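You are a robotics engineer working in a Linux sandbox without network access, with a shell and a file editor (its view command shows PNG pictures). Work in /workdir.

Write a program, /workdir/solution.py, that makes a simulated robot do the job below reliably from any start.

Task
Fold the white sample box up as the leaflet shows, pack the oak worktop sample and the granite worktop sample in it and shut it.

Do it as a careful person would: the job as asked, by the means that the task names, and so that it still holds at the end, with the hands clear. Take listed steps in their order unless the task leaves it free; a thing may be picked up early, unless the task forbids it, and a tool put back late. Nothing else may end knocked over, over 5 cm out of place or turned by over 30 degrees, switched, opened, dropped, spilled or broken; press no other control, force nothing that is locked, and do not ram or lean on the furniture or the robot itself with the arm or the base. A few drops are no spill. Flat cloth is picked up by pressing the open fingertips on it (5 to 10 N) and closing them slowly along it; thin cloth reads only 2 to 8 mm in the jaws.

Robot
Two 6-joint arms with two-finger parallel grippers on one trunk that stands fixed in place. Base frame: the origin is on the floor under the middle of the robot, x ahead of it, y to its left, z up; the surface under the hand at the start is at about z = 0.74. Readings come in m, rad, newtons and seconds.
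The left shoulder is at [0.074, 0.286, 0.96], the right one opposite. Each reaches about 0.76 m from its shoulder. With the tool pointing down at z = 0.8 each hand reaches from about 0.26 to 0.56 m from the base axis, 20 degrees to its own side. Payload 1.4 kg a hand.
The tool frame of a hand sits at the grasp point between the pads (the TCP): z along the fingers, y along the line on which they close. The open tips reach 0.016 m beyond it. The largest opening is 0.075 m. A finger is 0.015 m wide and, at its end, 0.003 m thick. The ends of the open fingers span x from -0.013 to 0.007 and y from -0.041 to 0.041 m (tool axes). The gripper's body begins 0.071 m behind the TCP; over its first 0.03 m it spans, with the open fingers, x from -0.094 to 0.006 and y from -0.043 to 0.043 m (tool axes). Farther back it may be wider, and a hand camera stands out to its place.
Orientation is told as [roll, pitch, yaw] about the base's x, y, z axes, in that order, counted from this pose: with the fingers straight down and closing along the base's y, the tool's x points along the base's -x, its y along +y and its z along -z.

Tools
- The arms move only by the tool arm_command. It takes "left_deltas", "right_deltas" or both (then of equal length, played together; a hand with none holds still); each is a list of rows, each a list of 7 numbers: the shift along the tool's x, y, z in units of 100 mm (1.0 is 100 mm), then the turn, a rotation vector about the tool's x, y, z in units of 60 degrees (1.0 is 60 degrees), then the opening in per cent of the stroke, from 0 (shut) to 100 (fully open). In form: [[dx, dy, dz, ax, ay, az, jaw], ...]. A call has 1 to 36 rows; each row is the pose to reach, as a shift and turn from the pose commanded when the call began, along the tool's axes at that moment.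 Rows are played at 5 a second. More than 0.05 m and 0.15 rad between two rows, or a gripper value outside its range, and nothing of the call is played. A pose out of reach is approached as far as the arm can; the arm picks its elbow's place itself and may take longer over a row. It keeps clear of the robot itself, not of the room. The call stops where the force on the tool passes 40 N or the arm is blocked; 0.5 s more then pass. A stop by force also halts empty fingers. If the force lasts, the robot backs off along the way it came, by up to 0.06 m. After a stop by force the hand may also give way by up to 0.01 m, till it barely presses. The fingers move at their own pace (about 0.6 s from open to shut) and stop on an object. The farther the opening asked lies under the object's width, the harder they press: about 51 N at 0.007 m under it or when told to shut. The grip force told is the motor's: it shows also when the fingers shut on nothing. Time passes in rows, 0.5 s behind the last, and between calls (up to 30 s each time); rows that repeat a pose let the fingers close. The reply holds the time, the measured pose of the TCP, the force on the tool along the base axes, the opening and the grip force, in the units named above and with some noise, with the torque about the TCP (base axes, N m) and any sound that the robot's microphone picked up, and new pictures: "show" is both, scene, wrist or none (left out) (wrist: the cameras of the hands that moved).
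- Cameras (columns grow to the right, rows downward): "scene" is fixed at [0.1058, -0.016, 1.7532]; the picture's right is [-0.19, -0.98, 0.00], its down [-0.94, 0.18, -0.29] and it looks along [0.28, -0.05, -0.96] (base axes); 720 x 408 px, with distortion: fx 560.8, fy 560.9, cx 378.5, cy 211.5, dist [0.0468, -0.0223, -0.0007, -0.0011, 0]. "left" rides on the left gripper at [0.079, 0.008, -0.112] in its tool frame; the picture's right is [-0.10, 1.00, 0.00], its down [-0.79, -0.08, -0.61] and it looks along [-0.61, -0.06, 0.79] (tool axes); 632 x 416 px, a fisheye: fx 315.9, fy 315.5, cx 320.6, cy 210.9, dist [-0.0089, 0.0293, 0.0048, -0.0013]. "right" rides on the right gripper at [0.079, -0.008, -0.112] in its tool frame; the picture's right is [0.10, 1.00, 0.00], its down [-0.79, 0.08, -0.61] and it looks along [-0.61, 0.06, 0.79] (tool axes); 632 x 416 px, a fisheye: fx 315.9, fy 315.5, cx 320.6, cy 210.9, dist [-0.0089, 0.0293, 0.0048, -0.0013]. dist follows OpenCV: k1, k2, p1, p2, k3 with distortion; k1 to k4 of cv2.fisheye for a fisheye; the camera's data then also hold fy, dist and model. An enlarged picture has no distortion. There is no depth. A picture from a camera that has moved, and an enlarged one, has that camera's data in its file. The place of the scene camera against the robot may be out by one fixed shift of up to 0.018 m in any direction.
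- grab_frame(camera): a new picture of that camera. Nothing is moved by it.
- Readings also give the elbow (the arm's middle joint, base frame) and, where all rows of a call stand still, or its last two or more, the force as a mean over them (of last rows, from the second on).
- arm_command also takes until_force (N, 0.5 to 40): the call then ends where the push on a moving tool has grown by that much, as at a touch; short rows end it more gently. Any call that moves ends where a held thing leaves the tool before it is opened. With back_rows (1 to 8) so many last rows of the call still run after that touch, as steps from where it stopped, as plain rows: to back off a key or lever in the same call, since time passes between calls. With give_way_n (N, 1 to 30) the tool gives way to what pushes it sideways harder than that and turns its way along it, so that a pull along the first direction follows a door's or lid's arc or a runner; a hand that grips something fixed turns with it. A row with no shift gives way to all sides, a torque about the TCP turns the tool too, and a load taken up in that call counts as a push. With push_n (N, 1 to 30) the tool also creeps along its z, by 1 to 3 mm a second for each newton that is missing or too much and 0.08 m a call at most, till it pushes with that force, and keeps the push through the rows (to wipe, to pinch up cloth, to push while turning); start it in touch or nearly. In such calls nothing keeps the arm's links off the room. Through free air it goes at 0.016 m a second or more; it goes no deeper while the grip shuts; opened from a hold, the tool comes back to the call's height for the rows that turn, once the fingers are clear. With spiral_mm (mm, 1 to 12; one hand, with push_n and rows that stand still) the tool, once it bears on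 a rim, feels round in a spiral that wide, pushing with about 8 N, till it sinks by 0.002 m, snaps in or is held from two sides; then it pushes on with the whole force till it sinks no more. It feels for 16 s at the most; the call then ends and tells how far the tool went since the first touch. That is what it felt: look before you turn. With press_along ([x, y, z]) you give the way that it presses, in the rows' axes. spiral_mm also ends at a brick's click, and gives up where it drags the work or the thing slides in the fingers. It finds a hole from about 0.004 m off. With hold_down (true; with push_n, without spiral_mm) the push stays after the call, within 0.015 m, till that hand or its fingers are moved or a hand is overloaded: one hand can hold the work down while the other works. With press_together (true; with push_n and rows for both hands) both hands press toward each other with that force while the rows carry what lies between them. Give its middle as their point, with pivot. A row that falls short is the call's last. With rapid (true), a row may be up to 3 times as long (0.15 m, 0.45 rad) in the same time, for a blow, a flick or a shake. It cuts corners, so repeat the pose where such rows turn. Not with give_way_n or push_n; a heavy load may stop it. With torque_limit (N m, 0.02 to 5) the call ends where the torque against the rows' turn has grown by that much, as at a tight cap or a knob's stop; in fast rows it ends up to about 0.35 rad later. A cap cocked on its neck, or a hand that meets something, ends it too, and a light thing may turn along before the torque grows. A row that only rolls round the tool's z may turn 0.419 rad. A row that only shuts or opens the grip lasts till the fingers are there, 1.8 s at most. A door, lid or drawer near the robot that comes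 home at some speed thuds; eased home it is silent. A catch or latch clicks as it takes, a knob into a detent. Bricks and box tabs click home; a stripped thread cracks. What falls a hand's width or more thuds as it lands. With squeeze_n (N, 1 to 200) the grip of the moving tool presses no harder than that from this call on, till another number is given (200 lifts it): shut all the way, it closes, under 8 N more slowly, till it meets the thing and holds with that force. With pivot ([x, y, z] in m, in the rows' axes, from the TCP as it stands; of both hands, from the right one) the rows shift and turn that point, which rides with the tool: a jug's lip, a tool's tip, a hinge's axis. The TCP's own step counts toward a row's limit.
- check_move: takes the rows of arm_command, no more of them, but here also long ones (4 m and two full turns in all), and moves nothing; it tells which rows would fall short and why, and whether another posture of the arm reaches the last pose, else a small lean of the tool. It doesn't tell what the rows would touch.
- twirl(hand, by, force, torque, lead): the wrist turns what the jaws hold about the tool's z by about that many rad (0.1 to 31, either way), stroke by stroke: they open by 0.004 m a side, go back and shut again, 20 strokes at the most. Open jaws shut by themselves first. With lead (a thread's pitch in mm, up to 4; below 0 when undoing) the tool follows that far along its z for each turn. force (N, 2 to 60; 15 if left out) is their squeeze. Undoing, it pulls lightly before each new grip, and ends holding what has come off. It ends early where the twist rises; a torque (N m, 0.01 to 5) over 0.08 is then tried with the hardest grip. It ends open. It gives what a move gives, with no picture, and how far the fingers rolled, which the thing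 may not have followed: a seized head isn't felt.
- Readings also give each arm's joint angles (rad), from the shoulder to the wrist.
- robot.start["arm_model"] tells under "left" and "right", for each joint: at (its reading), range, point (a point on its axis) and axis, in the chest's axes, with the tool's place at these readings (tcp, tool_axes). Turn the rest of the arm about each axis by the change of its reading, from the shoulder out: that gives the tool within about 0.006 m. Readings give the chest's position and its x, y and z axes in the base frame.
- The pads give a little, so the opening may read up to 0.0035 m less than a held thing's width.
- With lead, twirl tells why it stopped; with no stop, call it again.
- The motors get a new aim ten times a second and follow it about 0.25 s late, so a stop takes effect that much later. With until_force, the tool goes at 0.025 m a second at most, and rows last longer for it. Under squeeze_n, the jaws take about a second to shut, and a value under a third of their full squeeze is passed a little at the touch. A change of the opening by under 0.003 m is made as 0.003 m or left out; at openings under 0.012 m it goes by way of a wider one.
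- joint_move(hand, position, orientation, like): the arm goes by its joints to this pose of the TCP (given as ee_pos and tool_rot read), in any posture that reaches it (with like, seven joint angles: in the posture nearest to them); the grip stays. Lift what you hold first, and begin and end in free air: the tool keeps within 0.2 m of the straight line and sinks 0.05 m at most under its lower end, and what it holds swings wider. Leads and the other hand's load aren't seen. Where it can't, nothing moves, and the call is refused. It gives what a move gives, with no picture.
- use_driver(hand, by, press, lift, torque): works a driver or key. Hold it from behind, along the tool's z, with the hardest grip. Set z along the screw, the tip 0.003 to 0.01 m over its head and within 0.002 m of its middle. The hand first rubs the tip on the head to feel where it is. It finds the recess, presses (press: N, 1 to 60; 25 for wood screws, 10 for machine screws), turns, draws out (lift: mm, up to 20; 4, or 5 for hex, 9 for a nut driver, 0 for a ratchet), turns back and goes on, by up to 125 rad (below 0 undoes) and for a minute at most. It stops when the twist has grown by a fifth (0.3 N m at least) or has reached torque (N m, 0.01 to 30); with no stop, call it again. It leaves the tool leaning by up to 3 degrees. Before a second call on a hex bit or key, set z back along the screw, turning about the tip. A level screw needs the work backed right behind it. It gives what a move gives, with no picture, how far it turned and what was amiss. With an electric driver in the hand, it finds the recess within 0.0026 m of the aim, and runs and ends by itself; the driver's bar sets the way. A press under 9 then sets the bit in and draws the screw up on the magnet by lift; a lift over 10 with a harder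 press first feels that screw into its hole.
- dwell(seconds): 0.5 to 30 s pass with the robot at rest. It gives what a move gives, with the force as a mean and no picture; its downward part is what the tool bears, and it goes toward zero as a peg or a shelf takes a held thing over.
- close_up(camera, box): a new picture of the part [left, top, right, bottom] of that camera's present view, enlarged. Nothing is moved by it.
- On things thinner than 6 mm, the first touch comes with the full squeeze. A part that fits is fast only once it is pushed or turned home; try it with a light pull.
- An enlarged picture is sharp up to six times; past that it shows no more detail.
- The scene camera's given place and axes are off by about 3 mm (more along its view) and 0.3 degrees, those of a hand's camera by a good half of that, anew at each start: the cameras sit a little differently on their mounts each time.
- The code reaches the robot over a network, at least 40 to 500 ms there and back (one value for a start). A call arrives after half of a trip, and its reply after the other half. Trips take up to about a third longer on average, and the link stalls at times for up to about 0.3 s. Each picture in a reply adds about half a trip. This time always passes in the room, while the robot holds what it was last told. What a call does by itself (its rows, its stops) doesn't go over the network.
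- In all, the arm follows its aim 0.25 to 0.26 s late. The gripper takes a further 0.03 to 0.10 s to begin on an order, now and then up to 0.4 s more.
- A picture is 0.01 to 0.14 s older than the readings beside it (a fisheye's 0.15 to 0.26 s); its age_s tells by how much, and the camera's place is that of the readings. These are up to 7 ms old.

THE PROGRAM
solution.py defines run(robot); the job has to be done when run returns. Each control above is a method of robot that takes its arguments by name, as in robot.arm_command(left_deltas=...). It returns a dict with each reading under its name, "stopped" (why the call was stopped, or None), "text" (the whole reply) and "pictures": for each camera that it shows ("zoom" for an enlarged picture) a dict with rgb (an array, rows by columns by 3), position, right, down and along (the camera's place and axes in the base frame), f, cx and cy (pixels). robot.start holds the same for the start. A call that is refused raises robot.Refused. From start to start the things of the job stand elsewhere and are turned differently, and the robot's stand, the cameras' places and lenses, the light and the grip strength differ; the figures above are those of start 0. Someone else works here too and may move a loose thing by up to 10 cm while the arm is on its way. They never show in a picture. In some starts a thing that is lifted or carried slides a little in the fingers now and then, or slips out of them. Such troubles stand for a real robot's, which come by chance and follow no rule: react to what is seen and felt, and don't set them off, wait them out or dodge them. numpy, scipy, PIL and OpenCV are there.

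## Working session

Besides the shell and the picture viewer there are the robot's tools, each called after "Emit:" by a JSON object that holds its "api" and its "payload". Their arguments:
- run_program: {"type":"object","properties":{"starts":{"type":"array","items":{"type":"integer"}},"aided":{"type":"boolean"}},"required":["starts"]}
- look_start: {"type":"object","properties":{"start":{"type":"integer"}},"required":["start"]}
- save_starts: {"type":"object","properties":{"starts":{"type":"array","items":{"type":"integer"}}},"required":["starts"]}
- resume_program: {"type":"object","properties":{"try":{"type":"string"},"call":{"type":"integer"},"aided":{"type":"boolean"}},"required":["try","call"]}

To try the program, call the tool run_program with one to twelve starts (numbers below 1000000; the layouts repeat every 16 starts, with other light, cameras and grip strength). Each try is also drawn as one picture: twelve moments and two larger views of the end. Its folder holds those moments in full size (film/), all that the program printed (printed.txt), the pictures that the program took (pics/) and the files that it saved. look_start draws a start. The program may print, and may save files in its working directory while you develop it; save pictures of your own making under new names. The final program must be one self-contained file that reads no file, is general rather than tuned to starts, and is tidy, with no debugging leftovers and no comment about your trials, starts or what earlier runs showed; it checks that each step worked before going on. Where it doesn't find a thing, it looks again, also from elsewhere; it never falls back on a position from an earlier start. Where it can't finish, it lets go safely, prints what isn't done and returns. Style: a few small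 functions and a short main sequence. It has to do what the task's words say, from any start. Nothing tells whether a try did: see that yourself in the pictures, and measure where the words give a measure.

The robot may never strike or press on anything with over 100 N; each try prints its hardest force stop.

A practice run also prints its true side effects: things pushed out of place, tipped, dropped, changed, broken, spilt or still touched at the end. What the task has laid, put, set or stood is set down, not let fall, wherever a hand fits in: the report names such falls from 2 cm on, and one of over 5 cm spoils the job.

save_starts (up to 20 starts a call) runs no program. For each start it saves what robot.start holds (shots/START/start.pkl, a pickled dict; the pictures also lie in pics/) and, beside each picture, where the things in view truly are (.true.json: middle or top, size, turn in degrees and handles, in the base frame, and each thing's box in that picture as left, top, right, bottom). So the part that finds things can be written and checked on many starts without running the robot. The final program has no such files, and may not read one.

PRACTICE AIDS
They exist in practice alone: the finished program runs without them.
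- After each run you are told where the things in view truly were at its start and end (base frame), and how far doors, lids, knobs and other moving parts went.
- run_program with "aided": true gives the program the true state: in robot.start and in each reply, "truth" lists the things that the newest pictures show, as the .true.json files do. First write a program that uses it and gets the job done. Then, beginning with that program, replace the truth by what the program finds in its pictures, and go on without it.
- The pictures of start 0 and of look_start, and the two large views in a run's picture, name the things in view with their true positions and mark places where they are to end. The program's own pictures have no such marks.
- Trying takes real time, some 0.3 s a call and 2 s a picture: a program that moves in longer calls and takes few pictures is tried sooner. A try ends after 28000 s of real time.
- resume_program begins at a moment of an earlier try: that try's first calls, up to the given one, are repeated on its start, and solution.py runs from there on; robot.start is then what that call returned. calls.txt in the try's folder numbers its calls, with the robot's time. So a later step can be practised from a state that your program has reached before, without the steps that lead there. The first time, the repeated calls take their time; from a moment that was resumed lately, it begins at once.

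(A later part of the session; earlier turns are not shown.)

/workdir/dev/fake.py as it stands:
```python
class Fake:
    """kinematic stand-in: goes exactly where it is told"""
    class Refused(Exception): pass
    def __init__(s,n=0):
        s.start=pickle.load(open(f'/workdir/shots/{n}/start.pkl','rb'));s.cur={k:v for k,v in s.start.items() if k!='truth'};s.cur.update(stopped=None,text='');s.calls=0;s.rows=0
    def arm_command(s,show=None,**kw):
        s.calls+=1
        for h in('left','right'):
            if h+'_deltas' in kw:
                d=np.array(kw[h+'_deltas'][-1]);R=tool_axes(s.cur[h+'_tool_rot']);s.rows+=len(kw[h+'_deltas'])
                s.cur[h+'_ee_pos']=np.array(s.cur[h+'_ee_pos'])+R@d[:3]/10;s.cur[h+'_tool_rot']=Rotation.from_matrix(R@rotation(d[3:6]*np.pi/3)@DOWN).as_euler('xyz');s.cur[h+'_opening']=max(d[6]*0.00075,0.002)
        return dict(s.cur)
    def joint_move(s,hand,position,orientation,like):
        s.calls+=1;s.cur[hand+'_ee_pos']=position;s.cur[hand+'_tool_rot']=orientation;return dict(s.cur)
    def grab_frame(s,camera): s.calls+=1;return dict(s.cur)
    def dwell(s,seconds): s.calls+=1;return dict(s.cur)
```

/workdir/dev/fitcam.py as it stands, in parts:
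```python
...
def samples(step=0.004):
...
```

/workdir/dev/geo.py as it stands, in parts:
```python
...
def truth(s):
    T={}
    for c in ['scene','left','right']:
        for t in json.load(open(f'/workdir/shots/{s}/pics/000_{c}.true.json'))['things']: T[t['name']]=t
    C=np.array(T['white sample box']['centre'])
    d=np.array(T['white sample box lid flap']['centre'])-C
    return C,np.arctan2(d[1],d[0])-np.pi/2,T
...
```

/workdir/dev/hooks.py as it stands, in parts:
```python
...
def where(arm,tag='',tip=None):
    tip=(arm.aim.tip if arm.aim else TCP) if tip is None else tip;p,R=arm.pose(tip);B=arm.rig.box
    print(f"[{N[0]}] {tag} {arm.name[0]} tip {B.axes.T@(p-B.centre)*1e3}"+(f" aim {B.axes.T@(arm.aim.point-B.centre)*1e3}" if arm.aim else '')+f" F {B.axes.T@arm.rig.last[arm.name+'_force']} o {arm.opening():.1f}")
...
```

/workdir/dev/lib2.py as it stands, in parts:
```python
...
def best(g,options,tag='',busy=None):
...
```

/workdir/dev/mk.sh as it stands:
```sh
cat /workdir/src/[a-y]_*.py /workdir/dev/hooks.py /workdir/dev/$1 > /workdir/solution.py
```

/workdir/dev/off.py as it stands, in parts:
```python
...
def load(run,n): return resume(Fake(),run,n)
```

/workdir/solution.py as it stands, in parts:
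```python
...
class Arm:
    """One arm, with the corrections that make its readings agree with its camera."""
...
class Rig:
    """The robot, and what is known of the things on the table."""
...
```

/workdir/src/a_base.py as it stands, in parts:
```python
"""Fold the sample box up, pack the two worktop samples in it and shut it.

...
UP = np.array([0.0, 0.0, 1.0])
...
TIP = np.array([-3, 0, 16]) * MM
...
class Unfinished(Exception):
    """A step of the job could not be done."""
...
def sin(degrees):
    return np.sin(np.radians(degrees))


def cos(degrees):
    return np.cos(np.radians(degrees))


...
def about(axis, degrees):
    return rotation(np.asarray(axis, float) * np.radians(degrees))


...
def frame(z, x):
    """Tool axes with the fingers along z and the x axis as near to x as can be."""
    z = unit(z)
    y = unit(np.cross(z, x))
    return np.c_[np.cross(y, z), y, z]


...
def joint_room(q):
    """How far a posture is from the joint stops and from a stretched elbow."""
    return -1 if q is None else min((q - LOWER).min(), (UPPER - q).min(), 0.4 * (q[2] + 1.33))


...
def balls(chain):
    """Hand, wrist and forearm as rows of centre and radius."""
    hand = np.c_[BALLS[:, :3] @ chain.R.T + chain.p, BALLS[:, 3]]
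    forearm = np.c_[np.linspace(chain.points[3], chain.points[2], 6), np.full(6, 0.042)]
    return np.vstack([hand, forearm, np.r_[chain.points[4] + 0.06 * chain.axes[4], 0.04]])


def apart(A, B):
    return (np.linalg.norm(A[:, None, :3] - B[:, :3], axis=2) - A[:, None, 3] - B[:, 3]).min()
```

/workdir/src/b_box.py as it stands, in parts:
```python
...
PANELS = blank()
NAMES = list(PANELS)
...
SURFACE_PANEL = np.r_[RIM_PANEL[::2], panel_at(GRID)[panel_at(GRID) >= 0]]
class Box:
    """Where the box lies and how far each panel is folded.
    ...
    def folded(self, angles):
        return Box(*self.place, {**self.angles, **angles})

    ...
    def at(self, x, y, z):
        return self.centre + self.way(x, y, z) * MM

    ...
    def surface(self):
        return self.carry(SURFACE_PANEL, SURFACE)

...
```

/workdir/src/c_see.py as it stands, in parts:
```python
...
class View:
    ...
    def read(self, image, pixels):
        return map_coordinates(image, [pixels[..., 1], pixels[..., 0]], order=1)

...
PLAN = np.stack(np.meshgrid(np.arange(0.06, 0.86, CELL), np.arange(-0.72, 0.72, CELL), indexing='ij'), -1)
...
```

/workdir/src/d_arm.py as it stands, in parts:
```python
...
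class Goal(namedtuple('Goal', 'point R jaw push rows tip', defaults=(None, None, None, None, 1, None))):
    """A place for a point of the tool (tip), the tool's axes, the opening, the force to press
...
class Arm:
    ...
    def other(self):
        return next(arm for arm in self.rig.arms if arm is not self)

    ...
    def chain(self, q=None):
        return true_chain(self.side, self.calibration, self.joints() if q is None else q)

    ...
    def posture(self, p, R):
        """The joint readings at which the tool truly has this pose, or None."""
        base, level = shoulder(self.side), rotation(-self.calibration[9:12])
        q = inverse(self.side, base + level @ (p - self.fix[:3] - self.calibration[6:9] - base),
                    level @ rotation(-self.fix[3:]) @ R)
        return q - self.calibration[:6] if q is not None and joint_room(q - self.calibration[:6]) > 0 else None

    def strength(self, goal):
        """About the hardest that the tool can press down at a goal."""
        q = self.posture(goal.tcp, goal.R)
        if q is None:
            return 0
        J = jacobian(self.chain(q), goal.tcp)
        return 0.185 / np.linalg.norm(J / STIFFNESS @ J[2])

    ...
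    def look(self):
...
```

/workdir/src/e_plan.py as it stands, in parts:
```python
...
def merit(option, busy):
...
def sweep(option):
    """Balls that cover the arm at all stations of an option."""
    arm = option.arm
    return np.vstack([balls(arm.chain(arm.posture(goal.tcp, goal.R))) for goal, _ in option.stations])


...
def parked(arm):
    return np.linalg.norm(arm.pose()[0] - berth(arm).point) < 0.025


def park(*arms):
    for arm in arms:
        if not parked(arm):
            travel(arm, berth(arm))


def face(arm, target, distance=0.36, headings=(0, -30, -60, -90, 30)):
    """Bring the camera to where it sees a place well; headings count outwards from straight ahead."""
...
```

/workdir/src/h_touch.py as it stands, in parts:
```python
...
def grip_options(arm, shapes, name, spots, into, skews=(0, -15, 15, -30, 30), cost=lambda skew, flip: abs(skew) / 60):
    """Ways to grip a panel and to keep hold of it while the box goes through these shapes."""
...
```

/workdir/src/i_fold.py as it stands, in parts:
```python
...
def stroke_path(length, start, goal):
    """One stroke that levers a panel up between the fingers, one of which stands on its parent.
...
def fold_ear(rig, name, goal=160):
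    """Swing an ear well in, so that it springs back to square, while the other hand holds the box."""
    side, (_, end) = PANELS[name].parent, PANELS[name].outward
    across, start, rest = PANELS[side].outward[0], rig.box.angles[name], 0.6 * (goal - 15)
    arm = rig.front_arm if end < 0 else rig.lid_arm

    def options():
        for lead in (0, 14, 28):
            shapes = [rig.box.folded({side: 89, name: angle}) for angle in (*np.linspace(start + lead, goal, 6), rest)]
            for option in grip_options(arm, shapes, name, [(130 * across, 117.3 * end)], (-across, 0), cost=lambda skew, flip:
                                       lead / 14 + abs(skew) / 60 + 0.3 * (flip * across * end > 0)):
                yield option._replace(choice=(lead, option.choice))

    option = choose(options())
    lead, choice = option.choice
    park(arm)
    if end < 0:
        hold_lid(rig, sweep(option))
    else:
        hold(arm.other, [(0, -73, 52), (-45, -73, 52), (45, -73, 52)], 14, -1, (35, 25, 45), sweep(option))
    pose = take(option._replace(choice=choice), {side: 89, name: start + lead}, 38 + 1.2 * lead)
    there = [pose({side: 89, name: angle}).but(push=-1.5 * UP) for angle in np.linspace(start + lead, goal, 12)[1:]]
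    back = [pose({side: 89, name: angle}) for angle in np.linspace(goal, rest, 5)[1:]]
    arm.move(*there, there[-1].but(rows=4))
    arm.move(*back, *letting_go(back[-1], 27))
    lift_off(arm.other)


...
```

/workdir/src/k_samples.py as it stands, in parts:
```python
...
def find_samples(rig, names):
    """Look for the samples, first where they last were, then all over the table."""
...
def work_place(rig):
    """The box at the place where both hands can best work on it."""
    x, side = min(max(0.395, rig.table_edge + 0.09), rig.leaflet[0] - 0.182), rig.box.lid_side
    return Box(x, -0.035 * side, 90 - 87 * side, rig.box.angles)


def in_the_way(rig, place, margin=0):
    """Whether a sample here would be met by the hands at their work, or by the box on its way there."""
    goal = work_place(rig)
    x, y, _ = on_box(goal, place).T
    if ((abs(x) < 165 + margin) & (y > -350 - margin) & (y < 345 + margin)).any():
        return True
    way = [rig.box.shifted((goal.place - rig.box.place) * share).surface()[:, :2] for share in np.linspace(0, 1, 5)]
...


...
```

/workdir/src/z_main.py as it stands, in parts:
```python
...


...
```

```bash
    return np.linalg.norm(np.vstack(way)[:, None] - footprint(place)[:, :2], axis=2).min() < (22 + margin) * MM


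def side_berths(rig, name):
    """Places on the bare table, out of the way, the nearest first."""
    table = cv2.erode(cv2.morphologyEx(np.uint8(rig.bare), cv2.MORPH_CLOSE, np.ones((21, 21))), np.ones((35, 35)))
    here, others = rig.samples[name], [place for other, place in rig.samples.items() if other != name]
    berths = []
    for x, y in itertools.product(np.arange(0.34, 0.51, 0.04), np.sign(here[1]) * np.arange(0.38, 0.53, 0.02)):
        cell = np.int32(np.round(([x, y] - PLAN[0, 0]) / CELL))
        if table[tuple(cell)] and all(np.hypot(*(place[:2] - (x, y))) > 0.14 for place in others):
            berths += [Berth(np.array([x, y, yaw]), 0, np.hypot(*(here[:2] - (x, y))) + abs(x - 0.42) + abs(yaw - 90) / 900)
                       for yaw in (90, 45, 135, 0) if not in_the_way(rig, (x, y, yaw), 15)]
    return sorted(berths, key=lambda berth: berth.cost)[:6]


def box_berths(rig, name):
    """The free half of the box."""
    box = rig.box
    taken = [on_box(box, place)[:, 0].mean() for other, place in rig.samples.items() if other != name and packed(rig, other)]
    far = taken[0] < 0 if taken else (rig.samples[name][1] - box.place[1]) * box.lid_side < 0
    return [Berth(np.r_[box.at(36 if far else -36, 4, 0)[:2], box.place[2] + 90], CARD * MM, 0)]


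def sample_goal(place, height, turn, lean):
    R = about(UP, place[2] + turn) @ about([0, 1, 0], lean) @ DOWN
    return Goal(np.array([*place[:2], TABLE + height + GRIP_HEIGHT]), R, tip=TCP)


def carry_path(start, end, points):
    """Goals from one place to another, as low as the things between allow."""
    turn = rotation_vector(end.R @ start.R.T)
    shares = np.linspace(0, 1, int(np.linalg.norm(end.point - start.point) / 0.04) + 2)
    line = start.point + shares[:, None] * (end.point - start.point)
    near = np.linalg.norm(line[:, None, :2] - points[:, :2], axis=2) < 0.1
    heights = np.maximum(np.where(near, points[:, 2], 0).max(1, initial=0) + 0.018, TABLE + 0.016) + GRIP_HEIGHT
    return [Goal(np.r_[point[:2], height], rotation(turn * share) @ start.R, tip=TCP)
            for point, height, share in zip(line, heights, shares)]


def plan_carry(rig, name, berths):
    """Choose the arm, the berth and the grip, in which the jaws may square the sample up by a twist."""
    here = rig.samples[name]
    points = obstacles(rig, without=name)

    def options():
        for berth, lean, twist, turn, end_turn in itertools.product(
                berths, (0, -15, 15, -30, 30, -45, 45), (0, -12, 12, -24, 24), (0, 180), (0, 180)):
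            start, end = sample_goal(here, 0, turn + twist, lean), sample_goal(berth.place, berth.height, end_turn, lean)
            turning = np.linalg.norm(rotation_vector(end.R @ start.R.T))
            stations = [(goal, points) for goal in (start.up(0.07), start, end, end.up(0.08), *carry_path(start, end, points))]
            for arm in rig.arms:
                yield Option(arm, (berth, turn + twist, end_turn, lean),
                             berth.cost + abs(lean) / 60 + abs(twist) / 30 + turning / 10, stations)

    return choose(options())


def hover_over(rig, name, berths):
    """Bring the open hand over a sample, and follow it if it has been moved meanwhile."""
    for _ in range(4):
        option, planned = plan_carry(rig, name, berths(rig, name)), rig.samples[name]
        park(option.arm.other)
        travel(option.arm, option.stations[0][0].but(jaw=OPEN))
        if not sight_samples(rig, option.arm.look(), [name]):
            find_samples(rig, [name])
        elif np.linalg.norm(rig.samples[name][:2] - planned[:2]) < 0.02 and abs(sin(rig.samples[name][2] - planned[2])) < 0.14:
            rig.samples[name][2] -= 180 * round((rig.samples[name][2] - planned[2]) / 180)
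            return option
    raise Setback('the sample would not keep still')


def carry_sample(rig, name, berths):
    """Pick a sample up, carry it low to one of the berths and set it down."""
    option = hover_over(rig, name, berths)
    arm, (berth, turn, end_turn, lean) = option.arm, option.choice
    start, end = sample_goal(rig.samples[name], 0, turn, lean), sample_goal(berth.place, berth.height, end_turn, lean)
    path = carry_path(start, end, obstacles(rig, without=name))
    arm.move(start.up(0.03), start.but(rows=3), Goal(), Goal(jaw=0), Goal(rows=3))
    if not 44 < arm.opening() < 56:
        raise Setback('the fingers missed the sample')
    weight = UP * {'oak': 0.7, 'granite': 2.7}[name]
    try:
        arm.move(*(goal.but(push=weight) for goal in path), Goal(push=weight, rows=2), carrying=True)
        if arm.opening() < 44:
            raise Setback('the sample slipped out')
        arm.move(end.up(0.01).but(push=weight, rows=3), end.up(-3 * MM).but(push=-UP, rows=3), Goal(push=-UP),
                 carrying=True)
    finally:
        rig.samples[name] = np.r_[arm.pose()[0][:2], berth.place[2]]
    arm.move(Goal(jaw=63), Goal(rows=2), end.up(0.1))


EOF
cat > z_main.py <<'EOF'
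# ------------------------------------------------------------------- the job

def ensure(rig, what, done, action, check, tries=4):
    """Repeat an action till a look shows that it has worked."""
    for _ in range(tries):
        if done():
            return
        try:
            action()
        except Setback as setback:
            print(f'{what}: {setback}; looking again')
            let_go(rig)
        check()
    if not done():
        raise Unfinished(f'could not {what}')


def slide_box(rig):
    """Grip a standing side and slide the box to the work place."""
    def way():
        return [rig.box.shifted((work_place(rig).place - rig.box.place) * share) for share in np.linspace(0, 1, 4)]

    sides = [(name, PANELS[name].outward[0]) for name in ('near side', 'far side') if rig.box.angles[name] > 70]
    option = choose(option for (name, s), arm in itertools.product(sides, rig.arms)
                    for option in grip_options(arm, way(), name, [(122 * s, y) for y in (30, 0, 50, -30)], (-s, 0)))
    park(option.arm.other)
    take(option, {}, 38)
    path = [grip_goal(shape, *option.choice).but(rows=4) for shape in way()[1:]]
    option.arm.move(*path, Goal(rows=2), *letting_go(path[-1]))


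def tidy_up(rig):
    """Clear the samples out of the way and bring the box to the work place, once it can be gripped."""
    def placed():
        x, y, yaw = rig.box.place - work_place(rig).place
        return np.hypot(x, y) < 0.014 and abs(yaw) < 4.5

    if max(rig.box.angles['near side'], rig.box.angles['far side']) < 80:
        return
    for name in list(rig.samples):
        ensure(rig, f'move the {name} sample aside', lambda: packed(rig, name) or not in_the_way(rig, rig.samples[name]),
               lambda: carry_sample(rig, name, side_berths), lambda: find_samples(rig, [name]))
    ensure(rig, 'slide the box within reach', placed, lambda: slide_box(rig), lambda: inspect(rig, {}))


def fold(rig, what, action, least, ranges, expected=None, tries=4):
    """Repeat an action till the folds have their least angles; ranges tell what the folds may come to."""
    def prepared_action():
        tidy_up(rig)
        action()

    ensure(rig, what, lambda: all(rig.box.angles[name] >= angle for name, angle in least.items()),
           prepared_action, lambda: inspect(rig, ranges, expected), tries)


def fold_up(rig, name, length, goal, least, stands):
    fold(rig, f'fold the {name} up', lambda: lever(rig, name, length, goal, stands), {name: least},
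         {name: (0, 110)}, tries=10)


def fold_ears(rig, end):
    for name in (f'near {end} ear', f'far {end} ear'):
        fold(rig, f'fold the {name} in', lambda: fold_ear(rig, name), {name: 78}, {name: (0, 110)}, {name: 87})


def fold_front(rig):
    ranges = {'front': (0, 96), 'top': (0, 110), 'inner': (-6, 112)}
    fold(rig, 'raise the front wall', lambda: crease_front(rig), {'front': 33, 'top': 33}, ranges, front_folds(45, 47, 0))
    fold(rig, 'roll the front wall over', lambda: roll_front(rig), {'front': 84, 'inner': 70}, ranges,
         front_folds(90, 80, 98))
    ensure(rig, 'lock the front wall', lambda: rig.locked, lambda: lock_front(rig), lambda: inspect(rig, {}))
EOF
python3 - <<'EOF'
import os
os.chdir('/workdir/src')
def sub(f,a,b,n=1):
    s=open(f).read(); assert s.count(a)>=1,(f,a); open(f,'w').write(s.replace(a,b) if n==0 else s.replace(a,b,n))
sub('a_base.py','import itertools','import contextlib\nimport itertools')
sub('e_plan.py','def obstacles(rig, angles=None, box=None):','def obstacles(rig, angles=None, box=None, without=None):')
sub('e_plan.py','for x, y, yaw in rig.samples.values()]','for name, (x, y, yaw) in rig.samples.items() if name != without]')
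sub('k_samples.py','Berth','Spot',0);sub('k_samples.py','berth','spot',0)
sub('z_main.py','side_berths','side_spots')
s=open('z_main.py').read()
s=s[:s.index("    ensure(rig, 'lock the front wall'")]+'''    ensure(rig, 'lock the front wall', lambda: rig.locked, lambda: lock_front(rig), lambda: inspect(rig, {}))


def fold_box(rig):
    for name in sorted(('near side', 'far side'), key=lambda name: abs(rig.box.at(86 * PANELS[name].outward[0], 0, 0)[0] - 0.39)):
        fold_up(rig, name, 50, 164, 83, (0, -25, 25, -50, 50))
    fold_ears(rig, 'front')
    fold_front(rig)
    fold_ears(rig, 'back')
    for name in ('near wing', 'far wing'):
        fold_up(rig, name, 42, 170, 86, (213, 200, 226))
    fold_up(rig, 'flap', 43, 108, 48, (0, -20, 20))
    ranges = {'back': (0, 70), 'lid': (-4, 30)}
    fold(rig, 'lift the lid', lambda: loosen_lid(rig), {'back': 14}, ranges, {'back': 19})
    fold(rig, 'raise the back wall', lambda: raise_back(rig), {'back': 28}, ranges, {'back': 35})


def pack_samples(rig):
    def look_again(name):
        inspect(rig, {})
        find_samples(rig, [name])

    def carry(name):
        tidy_up(rig)
        carry_sample(rig, name, box_spots)

    for name in ('oak', 'granite'):
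        ensure(rig, f'pack the {name} sample', lambda: packed(rig, name), lambda: carry(name), lambda: look_again(name), 6)


def shut_box(rig):
    fold(rig, 'shut the lid', lambda: shut_lid(rig), {'back': 82, 'lid': 85},
         {'back': (10, 94), 'lid': (0, 100), 'flap': (0, 100)}, {'back': 88, 'lid': 94, 'flap': 86})


def run(robot):
    rig = Rig(robot)
    try:
        survey(rig)
        find_samples(rig, ('oak', 'granite'))
        fold_box(rig)
        pack_samples(rig)
        shut_box(rig)
        print('The box is folded, packed and shut.')
    except (Unfinished, Setback) as trouble:
        print(f'Not finished: {trouble}.')
        let_go(rig)
    with contextlib.suppress(Setback):
        park(*rig.arms)
'''
open('z_main.py','w').write(s)
sub('d_arm.py',"        self.clicked = False\n","        self.clicked = self.locked = False\n")
sub('i_fold.py','''            break
    lift_off(arm)''','''            break
    lift_off(arm)
    rig.box, rig.locked = rig.box.folded(front_folds(90, 90, 90)), rig.clicked''')
EOF
wc -l *.py
```

```text
  146 a_base.py
  139 b_box.py
  265 c_see.py
  232 d_arm.py
  150 e_plan.py
  103 f_find.py
   65 g_watch.py
   96 h_touch.py
  215 i_fold.py
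  110 j_lid.py
  158 k_samples.py
  119 z_main.py
 1798 total
```

```bash
cd /workdir/dev && sed -i 's/\[a-y\]_/[a-z]_/' mk.sh v0.py && cat > t2.py <<'EOF'
exec(open('v0.py').read());exec(open('fake.py').read())
from geo import truth
import traceback
EDGE=[.21,.36,.32,.27,.16,.22,.26,.27,.26,.3,.25,.3,.21,.21,.3,.21];FOOT=[.55,.735,.68,.62,.555,.57,.61,.63,.585,.67,.655,.68,.56,.54,.68,.67]
V=len(sys.argv)>2;NEXT={};LOW=[]
def align(arm,steady=False): arm.rig.robot.calls+=1
def inspect(rig,ranges,expected=None):
    rig.box=NEXT.pop('box',rig.box).folded({**(expected or {}),**NEXT.pop('ang',{})});shapes=[rig.box]
    chosen = np.isin(SURFACE_PANEL, [NAMES.index(name) for name in ranges or ['floor']])
    spot = (2 * shapes[-1].surface()[chosen].mean(0) + rig.box.centre) / 3
    arm = min(rig.arms, key=lambda arm: parked(arm) - 0.1 * arm.side * np.sign(spot[1]))
    park(arm.other);face(arm,spot,0.32);arm.other.look()
def sight_samples(rig,view,names):
    for n in names: rig.samples[n]=TS[n].copy()
    return names
_lever=lever
def lever(rig,name,length,goal,stands):
    _lever(rig,name,length,goal,stands);a=rig.box.angles[name];NEXT['ang']={name:min(0.6*(stroke_path(length,a,goal)[2][-1][0]-12),92) if a>5 else 20}
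_slide=slide_box
def slide_box(rig): _slide(rig);NEXT['box']=work_place(rig)
_carry=carry_sample
def carry_sample(rig,name,spots):
    _carry(rig,name,spots);TS[name]=rig.samples[name].copy();LOW.append(f'{name}>{TS[name][:2].round(2).tolist()}')
    if name=='oak': rig.robot.w=0
_lock=lock_front
def lock_front(rig): rig.clicked=True;_lock(rig)
_choose=choose
def choose(options,busy=None):
    who=traceback.extract_stack()[-2].name;t=time.time()
    try: o=_choose(options,busy)
    except Setback: raise Unfinished('no plan '+who)
    m=merit(o,busy)
    if V and who!='face': print('  ',who,o.arm.name,str(o.choice)[-70:],round(m,2),round(time.time()-t,1))
    if m<0.8: LOW.append(f'{who}:{m:.1f}')
    return o
_op=Arm.opening
Arm.opening=lambda s:51 if traceback.extract_stack()[-2].name=='carry_sample' else _op(s)
def let_go(rig): raise
for n in eval(sys.argv[1]):
    t=time.time();rig=Rig(Fake(n));C,yaw,T=truth(n);LOW.clear()
    rig.box=Box(*C[:2],(np.degrees(yaw)+90)%360-90);rig.table_edge=EDGE[n];rig.leaflet=(FOOT[n],C[1]-.25,C[1]+.25);rig.bare[:]=(PLAN[...,0]>EDGE[n])
    TS={k:np.r_[T[k+' worktop sample']['centre'][:2],T[k+' worktop sample']['yaw']] for k in('oak','granite')}
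    try: park(*rig.arms);find_samples(rig,('oak','granite'));fold_box(rig);pack_samples(rig);shut_box(rig);park(*rig.arms);r='ok'
    except (Unfinished,Setback) as e: r=str(e)+' '+str([f.name for f in traceback.extract_tb(sys.exc_info()[2])][-7:])
    print(n,r,LOW,rig.robot.calls,rig.robot.rows,round(time.time()-t),flush=True)
EOF
cat geo.py | head -20; python3 t2.py [8] v 2>&1 | tail -70
```

```text
import numpy as np, cv2, json, pickle
from scipy.spatial.transform import Rotation as Rot
def project(c,P):
    d=np.asarray(P,float)-np.asarray(c['position'])
    x,y,z=d@np.asarray(c['right']),d@np.asarray(c['down']),d@np.asarray(c['along'])
    k=c.get('dist')
    if c.get('model')=='fisheye':
        r=np.hypot(x,y)+1e-12;t=np.arctan2(r,z);t2=t*t
        s=t*(1+t2*(k[0]+t2*(k[1]+t2*(k[2]+t2*k[3]))))/r
        a,b=x*s,y*s
    else:
        a,b=x/z,y/z
        if k is not None:
            r2=a*a+b*b;s=1+r2*(k[0]+r2*(k[1]+r2*k[4]))
            a,b=a*s+2*k[2]*a*b+k[3]*(r2+2*a*a),b*s+k[2]*(r2+2*b*b)+2*k[3]*a*b
    return np.stack([a*c['f']+c['cx'],b*c.get('fy',c['f'])+c['cy']],-1)
HALF=np.array([(0,-181),(31,-181),(34,-184),(63,-184),(66,-181),(81.5,-181),(83.5,-127.5),(88.5,-127.5),(88.5,-80),(90,-80),(90,-134),(124,-134),(134.5,-114),(134.5,-74.5),(136.5,-74.5),(136.5,74.5),(134.5,74.5),(134.5,112),(124,131),(90,131),(90,80),(87.5,80),(87.5,127.5),(83,127.5),(83,133.5),(90,134.5),(100,141),(110,154),(124,178),(124,249),(83,264),(83,271.5),(78,271.5),(66,312),(0,312)])/1000
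OUT=np.vstack([HALF,(HALF*[-1,1])[::-1]])
def truth(s):
    T={}
   lever left (0, 30, 1) 1.45 0.1
   lever left (0, 30, 1) 1.43 0.1
   lever left (0, 30, 1) 1.43 0.1
   lever left (0, 30, 1) 1.39 0.1
   plan_carry right  90. ]), height=0, cost=np.float64(0.12481185841096999)), 0, 180, -15) 1.35 0.3
Traceback (most recent call last):
  File "/workdir/dev/t2.py", line 43, in <module>
    try: park(*rig.arms);find_samples(rig,('oak','granite'));fold_box(rig);pack_samples(rig);shut_box(rig);park(*rig.arms);r='ok'
                                                             ~~~~~~~~^^^^^
  File "/workdir/src/z_main.py", line 76, in fold_box
    fold_up(rig, name, 50, 164, 83, (0, -25, 25, -50, 50))
    ~~~~~~~^^^^^^^^^^^^^^^^^^^^^^^^^^^^^^^^^^^^^^^^^^^^^^^
  File "/workdir/src/z_main.py", line 57, in fold_up
    fold(rig, f'fold the {name} up', lambda: lever(rig, name, length, goal, stands), {name: least},
    ~~~~^^^^^^^^^^^^^^^^^^^^^^^^^^^^^^^^^^^^^^^^^^^^^^^^^^^^^^^^^^^^^^^^^^^^^^^^^^^^^^^^^^^^^^^^^^^
  File "/workdir/src/z_main.py", line 52, in fold
    ensure(rig, what, lambda: all(rig.box.angles[name] >= angle for name, angle in least.items()),
    ~~~~~~^^^^^^^^^^^^^^^^^^^^^^^^^^^^^^^^^^^^^^^^^^^^^^^^^^^^^^^^^^^^^^^^^^^^^^^^^^^^^^^^^^^^^^^^
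  File "/workdir/src/z_main.py", line 9, in ensure
    action()
    ~~~~~~^^
  File "/workdir/src/z_main.py", line 49, in prepared_action
    tidy_up(rig)
    ~~~~~~~^^^^^
  File "/workdir/src/z_main.py", line 41, in tidy_up
    ensure(rig, f'move the {name} sample aside', lambda: packed(rig, name) or not in_the_way(rig, rig.samples[name]),
    ~~~~~~^^^^^^^^^^^^^^^^^^^^^^^^^^^^^^^^^^^^^^^^^^^^^^^^^^^^^^^^^^^^^^^^^^^^^^^^^^^^^^^^^^^^^^^^^^^^^^^^^^^^^^^^^^^
  File "/workdir/src/z_main.py", line 13, in ensure
    check()
    ~~~~~^^
  File "/workdir/src/z_main.py", line 42, in <lambda>
    lambda: carry_sample(rig, name, side_spots), lambda: find_samples(rig, [name]))
                                                         ~~~~~~~~~~~~^^^^^^^^^^^^^
  File "/workdir/src/k_samples.py", line 29, in find_samples
    arm = rig.arms[y < 0]
          ~~~~~~~~^^^^^^^
TypeError: tuple indices must be integers or slices, not numpy.bool
```

```bash
cd /workdir/dev && python3 - <<'EOF'
def sub(f,a,b,n=1):
    f='/workdir/src/'+f;s=open(f).read(); assert s.count(a)>=1,(f,a); open(f,'w').write(s.replace(a,b) if n==0 else s.replace(a,b,n))
sub('k_samples.py','rig.arms[y < 0]','rig.arms[int(y < 0)]')
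sub('k_samples.py','((abs(x) < 165 + margin) & (y > -350 - margin)','((abs(x) < np.where(y > -230, 165, 100) + margin) & (y > -340 - margin)')
EOF
cat > sub.py <<'EOF'
def sub(f,a,b,n=1):
    f=f if f.startswith('/') else '/workdir/src/'+f;s=open(f).read(); assert s.count(a)>=1,(f,a); open(f,'w').write(s.replace(a,b) if n==0 else s.replace(a,b,n))
def cut(f,a,b,new):
    f=f if f.startswith('/') else '/workdir/src/'+f;s=open(f).read();i=s.index(a);j=s.index(b,i+1) if b else len(s);open(f,'w').write(s[:i]+new+s[j:])
EOF
python3 t2.py [8] v 2>&1 | tail -50 | cut -c1-200
```

```text
   lever left (0, 30, 1) 1.45 0.1
   lever left (0, 30, 1) 1.43 0.1
   lever left (0, 30, 1) 1.43 0.1
   lever left (0, 30, 1) 1.39 0.1
   slide_box right ('near side', (-122, 30), (1, 0), 0, 1) 1.94 0.1
   lever right (-50, 10, 1) 1.62 0.1
   lever right (-50, 10, 1) 1.62 0.1
   lever right (-50, 0, 1) 1.73 0.1
   lever right (-25, 0, 1) 1.83 0.1
   fold_ear right (0, ('near front ear', (-130, -117.3), (1, 0), 15, -1)) 1.7 0.1
   hold left ((0, 215, 3), 15, 0, 270) 1.91 0.1
   fold_ear right (0, ('far front ear', (130, -117.3), (-1, 0), 0, -1)) 1.61 0.1
   hold left ((0, 215, 3), 15, 0, 0) 1.96 0.1
   crease_front right ('inner', (0, -175), (0, 1), -25, -1) 1.53 0.0
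   reach_under_front left ('near side', (-127, 10), (1, 0), 0, -1) 1.93 0.0
   hold left ((0, 215, 3), 15, 0, 270) 1.96 0.1
   roll_front right (0, -1) 1.96 0.1
   hold left ((0, 215, 3), 15, 0, 0) 1.96 0.1
   hold right ((0, -72.5, 52), 0, 0, 90) 1.98 0.0
   fold_ear left (14, ('near back ear', (-130, 117.3), (1, 0), -15, 1)) 0.34 0.1
8 no plan hold ['fold', 'ensure', 'prepared_action', '<lambda>', 'fold_ear', 'hold', 'choose'] ['fold_ear:0.3'] 145 1612 4
```

```bash
cd /workdir/dev && cat > t3.py <<'EOF'
exec(open('v0.py').read());exec(open('fake.py').read())
for X in (0.36,0.395,0.45):
  rig=Rig(Fake(8));rig.box=Box(X,-0.035,3).folded({'near side':88,'far side':88,'front':90,'top':90,'inner':90,'near front ear':90,'far front ear':90});rig.leaflet=(X+.182,-.25,.25);park(*rig.arms)
  for name in('near back ear','far back ear'):
    side=PANELS[name].parent;across=PANELS[side].outward[0];arm=rig.lid_arm;O=[]
    for lead in(0,14,28):
        shapes=[rig.box.folded({side:89,name:a}) for a in(*np.linspace(lead,160,6),87)]
        for o in grip_options(arm,shapes,name,[(130*across,117.3)],(-across,0)):
            m=merit(o,None)
            if m>-9:
                S=sweep(o);best=[]
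                for spot,lean,h,spin in itertools.product([(0,-73,52),(-45,-73,52),(45,-73,52)],(25,35,45),(0,-30,30,-60,60),(0,90,180,270)):
                    way=about(UP,h)@rig.box.way(0,-1,0);R=frame(-UP*cos(lean)-way*sin(lean),way)@about(UP,spin);g=Goal(rig.box.at(*spot),R,tip=TIP);q=arm.other.posture(g.tcp,R)
                    if joint_room(q)>0.05: best.append((round(apart(balls(arm.other.chain(q)),S)*1e3),round(arm.other.strength(g)),spot[0],lean,h,spin))
                print(X,name,lead,o.choice[3:],round(m,2),sorted(best)[::-1][:2])
EOF
python3 t3.py
```

```text
0.36 near back ear 14 (-15, 1) 1.09 [(22, 44, 45, 45, 30, 90), (7, 47, 45, 45, 0, 90)]
0.36 near back ear 28 (0, 1) 1.83 [(58, 44, 45, 45, 30, 90), (53, 47, 45, 45, 0, 90)]
0.36 near back ear 28 (-15, 1) 1.59 [(21, 44, 45, 45, 30, 90), (7, 47, 45, 45, 0, 90)]
0.36 near back ear 28 (15, 1) 0.21 [(90, 44, 45, 45, 30, 90), (84, 47, 45, 45, 0, 90)]
0.36 far back ear 0 (0, 1) 1.74 [(74, 29, -45, 45, -60, 90), (73, 45, -45, 45, -30, 90)]
0.36 far back ear 0 (15, 1) 1.09 [(47, 50, -45, 45, 0, 180), (42, 45, -45, 45, -30, 90)]
0.36 far back ear 14 (0, 1) 1.74 [(73, 29, -45, 45, -60, 90), (71, 27, -45, 45, -30, 270)]
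0.36 far back ear 14 (15, 1) 1.09 [(43, 50, -45, 45, 0, 180), (38, 45, -45, 45, -30, 90)]
0.36 far back ear 28 (0, 1) 1.73 [(71, 29, -45, 45, -60, 90), (70, 27, -45, 45, -30, 270)]
0.36 far back ear 28 (15, 1) 1.09 [(40, 50, -45, 45, 0, 180), (36, 29, -45, 45, -60, 90)]
0.395 near back ear 14 (0, 1) 1.1 [(55, 43, 45, 45, 0, 90), (50, 47, 45, 35, 30, 90)]
0.395 near back ear 14 (-15, 1) 1.34 [(9, 43, 45, 45, 0, 90), (3, 47, 45, 35, 30, 90)]
0.395 near back ear 28 (0, 1) 1.84 [(55, 43, 45, 45, 0, 90), (49, 47, 45, 35, 30, 90)]
0.395 near back ear 28 (-15, 1) 1.36 [(9, 43, 45, 45, 0, 90), (2, 47, 45, 35, 30, 90)]
0.395 near back ear 28 (15, 1) 1.22 [(84, 43, 45, 45, 0, 90), (81, 47, 45, 35, 30, 90)]
0.395 far back ear 0 (0, 1) 1.89 [(74, 28, -45, 45, -60, 90), (73, 43, -45, 45, -30, 90)]
0.395 far back ear 0 (15, 1) 1.27 [(47, 46, -45, 45, 0, 180), (42, 43, -45, 45, -30, 90)]
0.395 far back ear 14 (0, 1) 1.89 [(73, 28, -45, 45, -60, 90), (70, 43, -45, 45, -30, 90)]
0.395 far back ear 14 (15, 1) 1.27 [(43, 46, -45, 45, 0, 180), (38, 43, -45, 45, -30, 90)]
0.395 far back ear 28 (0, 1) 1.89 [(71, 28, -45, 45, -60, 90), (68, 43, -45, 45, -30, 90)]
0.395 far back ear 28 (15, 1) 1.26 [(40, 46, -45, 45, 0, 180), (36, 28, -45, 45, -60, 90)]
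0.45 near back ear 14 (0, 1) 1.45 [(55, 38, 45, 45, 0, 90), (37, 42, 0, 45, 0, 90)]
0.45 near back ear 28 (0, 1) 1.84 [(55, 38, 45, 45, 0, 90), (37, 42, 0, 45, 0, 90)]
0.45 near back ear 28 (15, 1) 1.58 [(84, 38, 45, 45, 0, 90), (67, 42, 0, 45, 0, 90)]
0.45 near back ear 28 (30, 1) 0.66 [(114, 38, 45, 45, 0, 90), (97, 41, 45, 35, 0, 90)]
```

```bash
cd /workdir/dev && python3 - <<'EOF'
from sub import *
cut('i_fold.py','''    def options():
        for lead in (0, 14, 28):''','''    option = choose(options())
    lead, choice''','''    def cost(skew, flip):
        return abs(skew) / 60 + 0.3 * (flip * across * end > 0) + (end > 0 and skew * across > 0)

    def options():
        for lead in (0, 14, 28):
            shapes = [rig.box.folded({side: 89, name: angle}) for angle in (*np.linspace(start + lead, goal, 6), rest)]
            for option in grip_options(arm, shapes, name, [(130 * across, 117.3 * end)], (-across, 0), cost=cost):
                yield option._replace(choice=(lead, option.choice), cost=option.cost + lead / 20)

''')
EOF
python3 t2.py [8] v 2>&1 | tail -32 | cut -c1-200; (python3 t2.py 'range(0,16,2)' > /tmp/o1 2>&1 & python3 t2.py 'range(1,16,2)' > /tmp/o2 2>&1; wait); cat /tmp/o1 /tmp/o2 | cut -c1-330
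```

```text
   fold_ear right (0, ('near front ear', (-130, -117.3), (1, 0), 15, -1)) 1.7 0.1
   hold left ((0, 215, 3), 15, 0, 270) 1.91 0.1
   fold_ear right (0, ('far front ear', (130, -117.3), (-1, 0), 0, -1)) 1.61 0.1
   hold left ((0, 215, 3), 15, 0, 0) 1.96 0.1
   crease_front right ('inner', (0, -175), (0, 1), -25, -1) 1.53 0.0
   reach_under_front left ('near side', (-127, 10), (1, 0), 0, -1) 1.93 0.0
   hold left ((0, 215, 3), 15, 0, 270) 1.96 0.1
   roll_front right (0, -1) 1.96 0.1
   hold left ((0, 215, 3), 15, 0, 0) 1.96 0.1
   hold right ((0, -72.5, 52), 0, 0, 90) 1.98 0.0
   fold_ear left (28, ('near back ear', (-130, 117.3), (1, 0), 0, 1)) 0.44 0.1
   hold right ((45, -73, 52), 45, 0, 90) 1.67 0.1
   fold_ear left (0, ('far back ear', (130, 117.3), (-1, 0), 0, 1)) 1.56 0.1
   hold right ((-45, -73, 52), 45, 0, 0) 1.82 0.1
   lever left (213, 20, -1) 1.61 0.1
   lever left (226, 10, -1) 1.61 0.1
   lever left (226, 10, -1) 1.62 0.1
   lever left (226, 0, 1) 1.91 0.0
   lever left (213, 0, -1) 1.92 0.0
   lever left (213, 0, -1) 1.92 0.1
   lever left (0, 0, -1) 1.93 0.0
   lever left (0, 0, -1) 1.97 0.0
   lever left (0, 0, -1) 1.97 0.0
   lift_lid left ('near wing', (-113, 238), (1, 0), -50, -1) 1.63 0.0
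   hold right ((0, 10, 3), 45, 0, 0) 1.42 0.1
   plan_push left (20, 0) 1.94 0.0
   hold right ((0, 10, 3), 45, 0, 0) 1.74 0.1
   plan_carry left lace=array([ 0.4, -0. , 93. ]), height=0.0028, cost=0), 180, 180, -15) 1.58 0.1
   plan_carry right ot(place=array([ 0.4, -0. , 93. ]), height=0.0028, cost=0), 0, 0, -15) 1.6 0.1
   plan_push left (20, 90) 1.91 0.0
   hold right ((0, -75, 52), 50, 0, 0) 1.96 0.0
8 ok ['fold_ear:0.4', 'oak>[0.36, -0.03]', 'granite>[0.43, -0.04]'] 310 3503 8
0 ok ['oak>[0.41, 0.38]', 'fold_ear:0.4', 'oak>[0.33, -0.03]', 'granite>[0.4, -0.03]'] 324 3698 9
2 ok ['oak>[0.42, 0.48]', 'granite>[0.45, -0.44]', 'fold_ear:0.5', 'oak>[0.37, -0.03]', 'granite>[0.44, -0.03]'] 329 3626 9
4 ok ['granite>[0.41, -0.44]', 'fold_ear:0.4', 'oak>[0.33, -0.03]', 'granite>[0.4, -0.03]'] 320 3644 8
6 ok ['oak>[0.41, 0.38]', 'fold_ear:0.4', 'oak>[0.35, -0.03]', 'granite>[0.43, -0.04]'] 321 3572 9
8 ok ['fold_ear:0.4', 'oak>[0.36, -0.03]', 'granite>[0.43, -0.04]'] 310 3503 8
10 no plan lever ['fold', 'ensure', 'prepared_action', '<lambda>', 'lever', 'lever', 'choose'] ['lever:0.7'] 27 308 1
12 ok ['oak>[0.41, 0.44]', 'fold_ear:0.4', 'oak>[0.41, 0.03]', 'granite>[0.34, 0.03]'] 326 3725 9
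14 ok ['granite>[0.41, -0.46]', 'fold_ear:0.4', 'oak>[0.36, -0.03]', 'granite>[0.43, -0.03]'] 320 3601 9
1 no plan fold_ear ['fold_ears', 'fold', 'ensure', 'prepared_action', '<lambda>', 'fold_ear', 'choose'] ['granite>[0.45, -0.45]', 'fold_ear:0.8'] 168 1776 4
3 ok ['oak>[0.41, 0.38]', 'fold_ear:0.4', 'oak>[0.35, -0.03]', 'granite>[0.43, -0.03]'] 321 3585 9
5 ok ['oak>[0.41, 0.38]', 'fold_ear:0.4', 'oak>[0.35, -0.03]', 'granite>[0.42, -0.03]'] 321 3567 8
7 ok ['oak>[0.41, 0.38]', 'granite>[0.41, -0.46]', 'fold_ear:0.4', 'oak>[0.35, -0.03]', 'granite>[0.43, -0.03]'] 327 3658 9
9 ok ['oak>[0.41, 0.38]', 'fold_ear:0.4', 'oak>[0.36, -0.03]', 'granite>[0.43, -0.03]'] 322 3612 9
11 ok ['oak>[0.41, 0.38]', 'fold_ear:0.4', 'oak>[0.36, -0.03]', 'granite>[0.43, -0.04]'] 321 3557 8
13 ok ['granite>[0.45, -0.44]', 'fold_ear:0.4', 'oak>[0.32, -0.03]', 'granite>[0.39, -0.03]'] 320 3656 9
15 no plan plan_carry ['<lambda>', 'carry', 'carry_sample', 'carry_sample', 'hover_over', 'plan_carry', 'choose'] ['granite>[0.41, -0.45]', 'fold_ear:0.4'] 274 2969 8
```

```bash
cd /workdir; ls runs/087_start8/pics | head -6; du -sh runs/087_start8 runs; df -h /workdir | tail -1; head -5 runs/087_start8/calls.txt; python3 - <<'EOF'
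import pickle,cv2,numpy as np
V=pickle.load(open('/workdir/runs/087_start8/views.pkl','rb'));v=V[0];print(v['n'],v['hand'],list(v['truth']),v['truth'].get('left side'))
import glob
f=sorted(glob.glob('/workdir/runs/087_start8/pics/*left.png'));print(f[:3])
a=cv2.imdecode(v['jpg'],1)
for g in f[:3]: print(np.abs(cv2.imread(g)[...,::-1].astype(int)-a).mean())
EOF
```

```text
000_left.json
000_left.png
000_right.json
000_right.png
000_scene.json
000_scene.png
25M	runs/087_start8
978M	runs
/dev/vda        252G  2.4G   79G   3% /
1 5.6 s arm_command
2 11.5 s arm_command
3 18.4 s arm_command
4 18.6 s grab_frame
5 22.3 s arm_command
4 left ['box', 'oak worktop sample', 'inside', 'granite worktop sample', 'left back ear', 'left lid wing', 'left side', 'back wall', 'lid', 'left front ear', 'inner wall', 'lid flap', 'wall top', 'front wall', 'right back ear', 'right lid wing'] {'name': 'white sample box left side', 'centre': [0.324, -0.039, 0.741], 'moves': 'turns', 'axis': [-0.07, 1.0, 0.0], 'pivot': [0.349, -0.037, 0.741], 'now': 0.0, 'shut_open': [90.0, 0.0]}
['/workdir/runs/087_start8/pics/000_left.png', '/workdir/runs/087_start8/pics/007_left.png', '/workdir/runs/087_start8/pics/009_left.png']
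33.63215575300227
0.0
33.96113401695878
```

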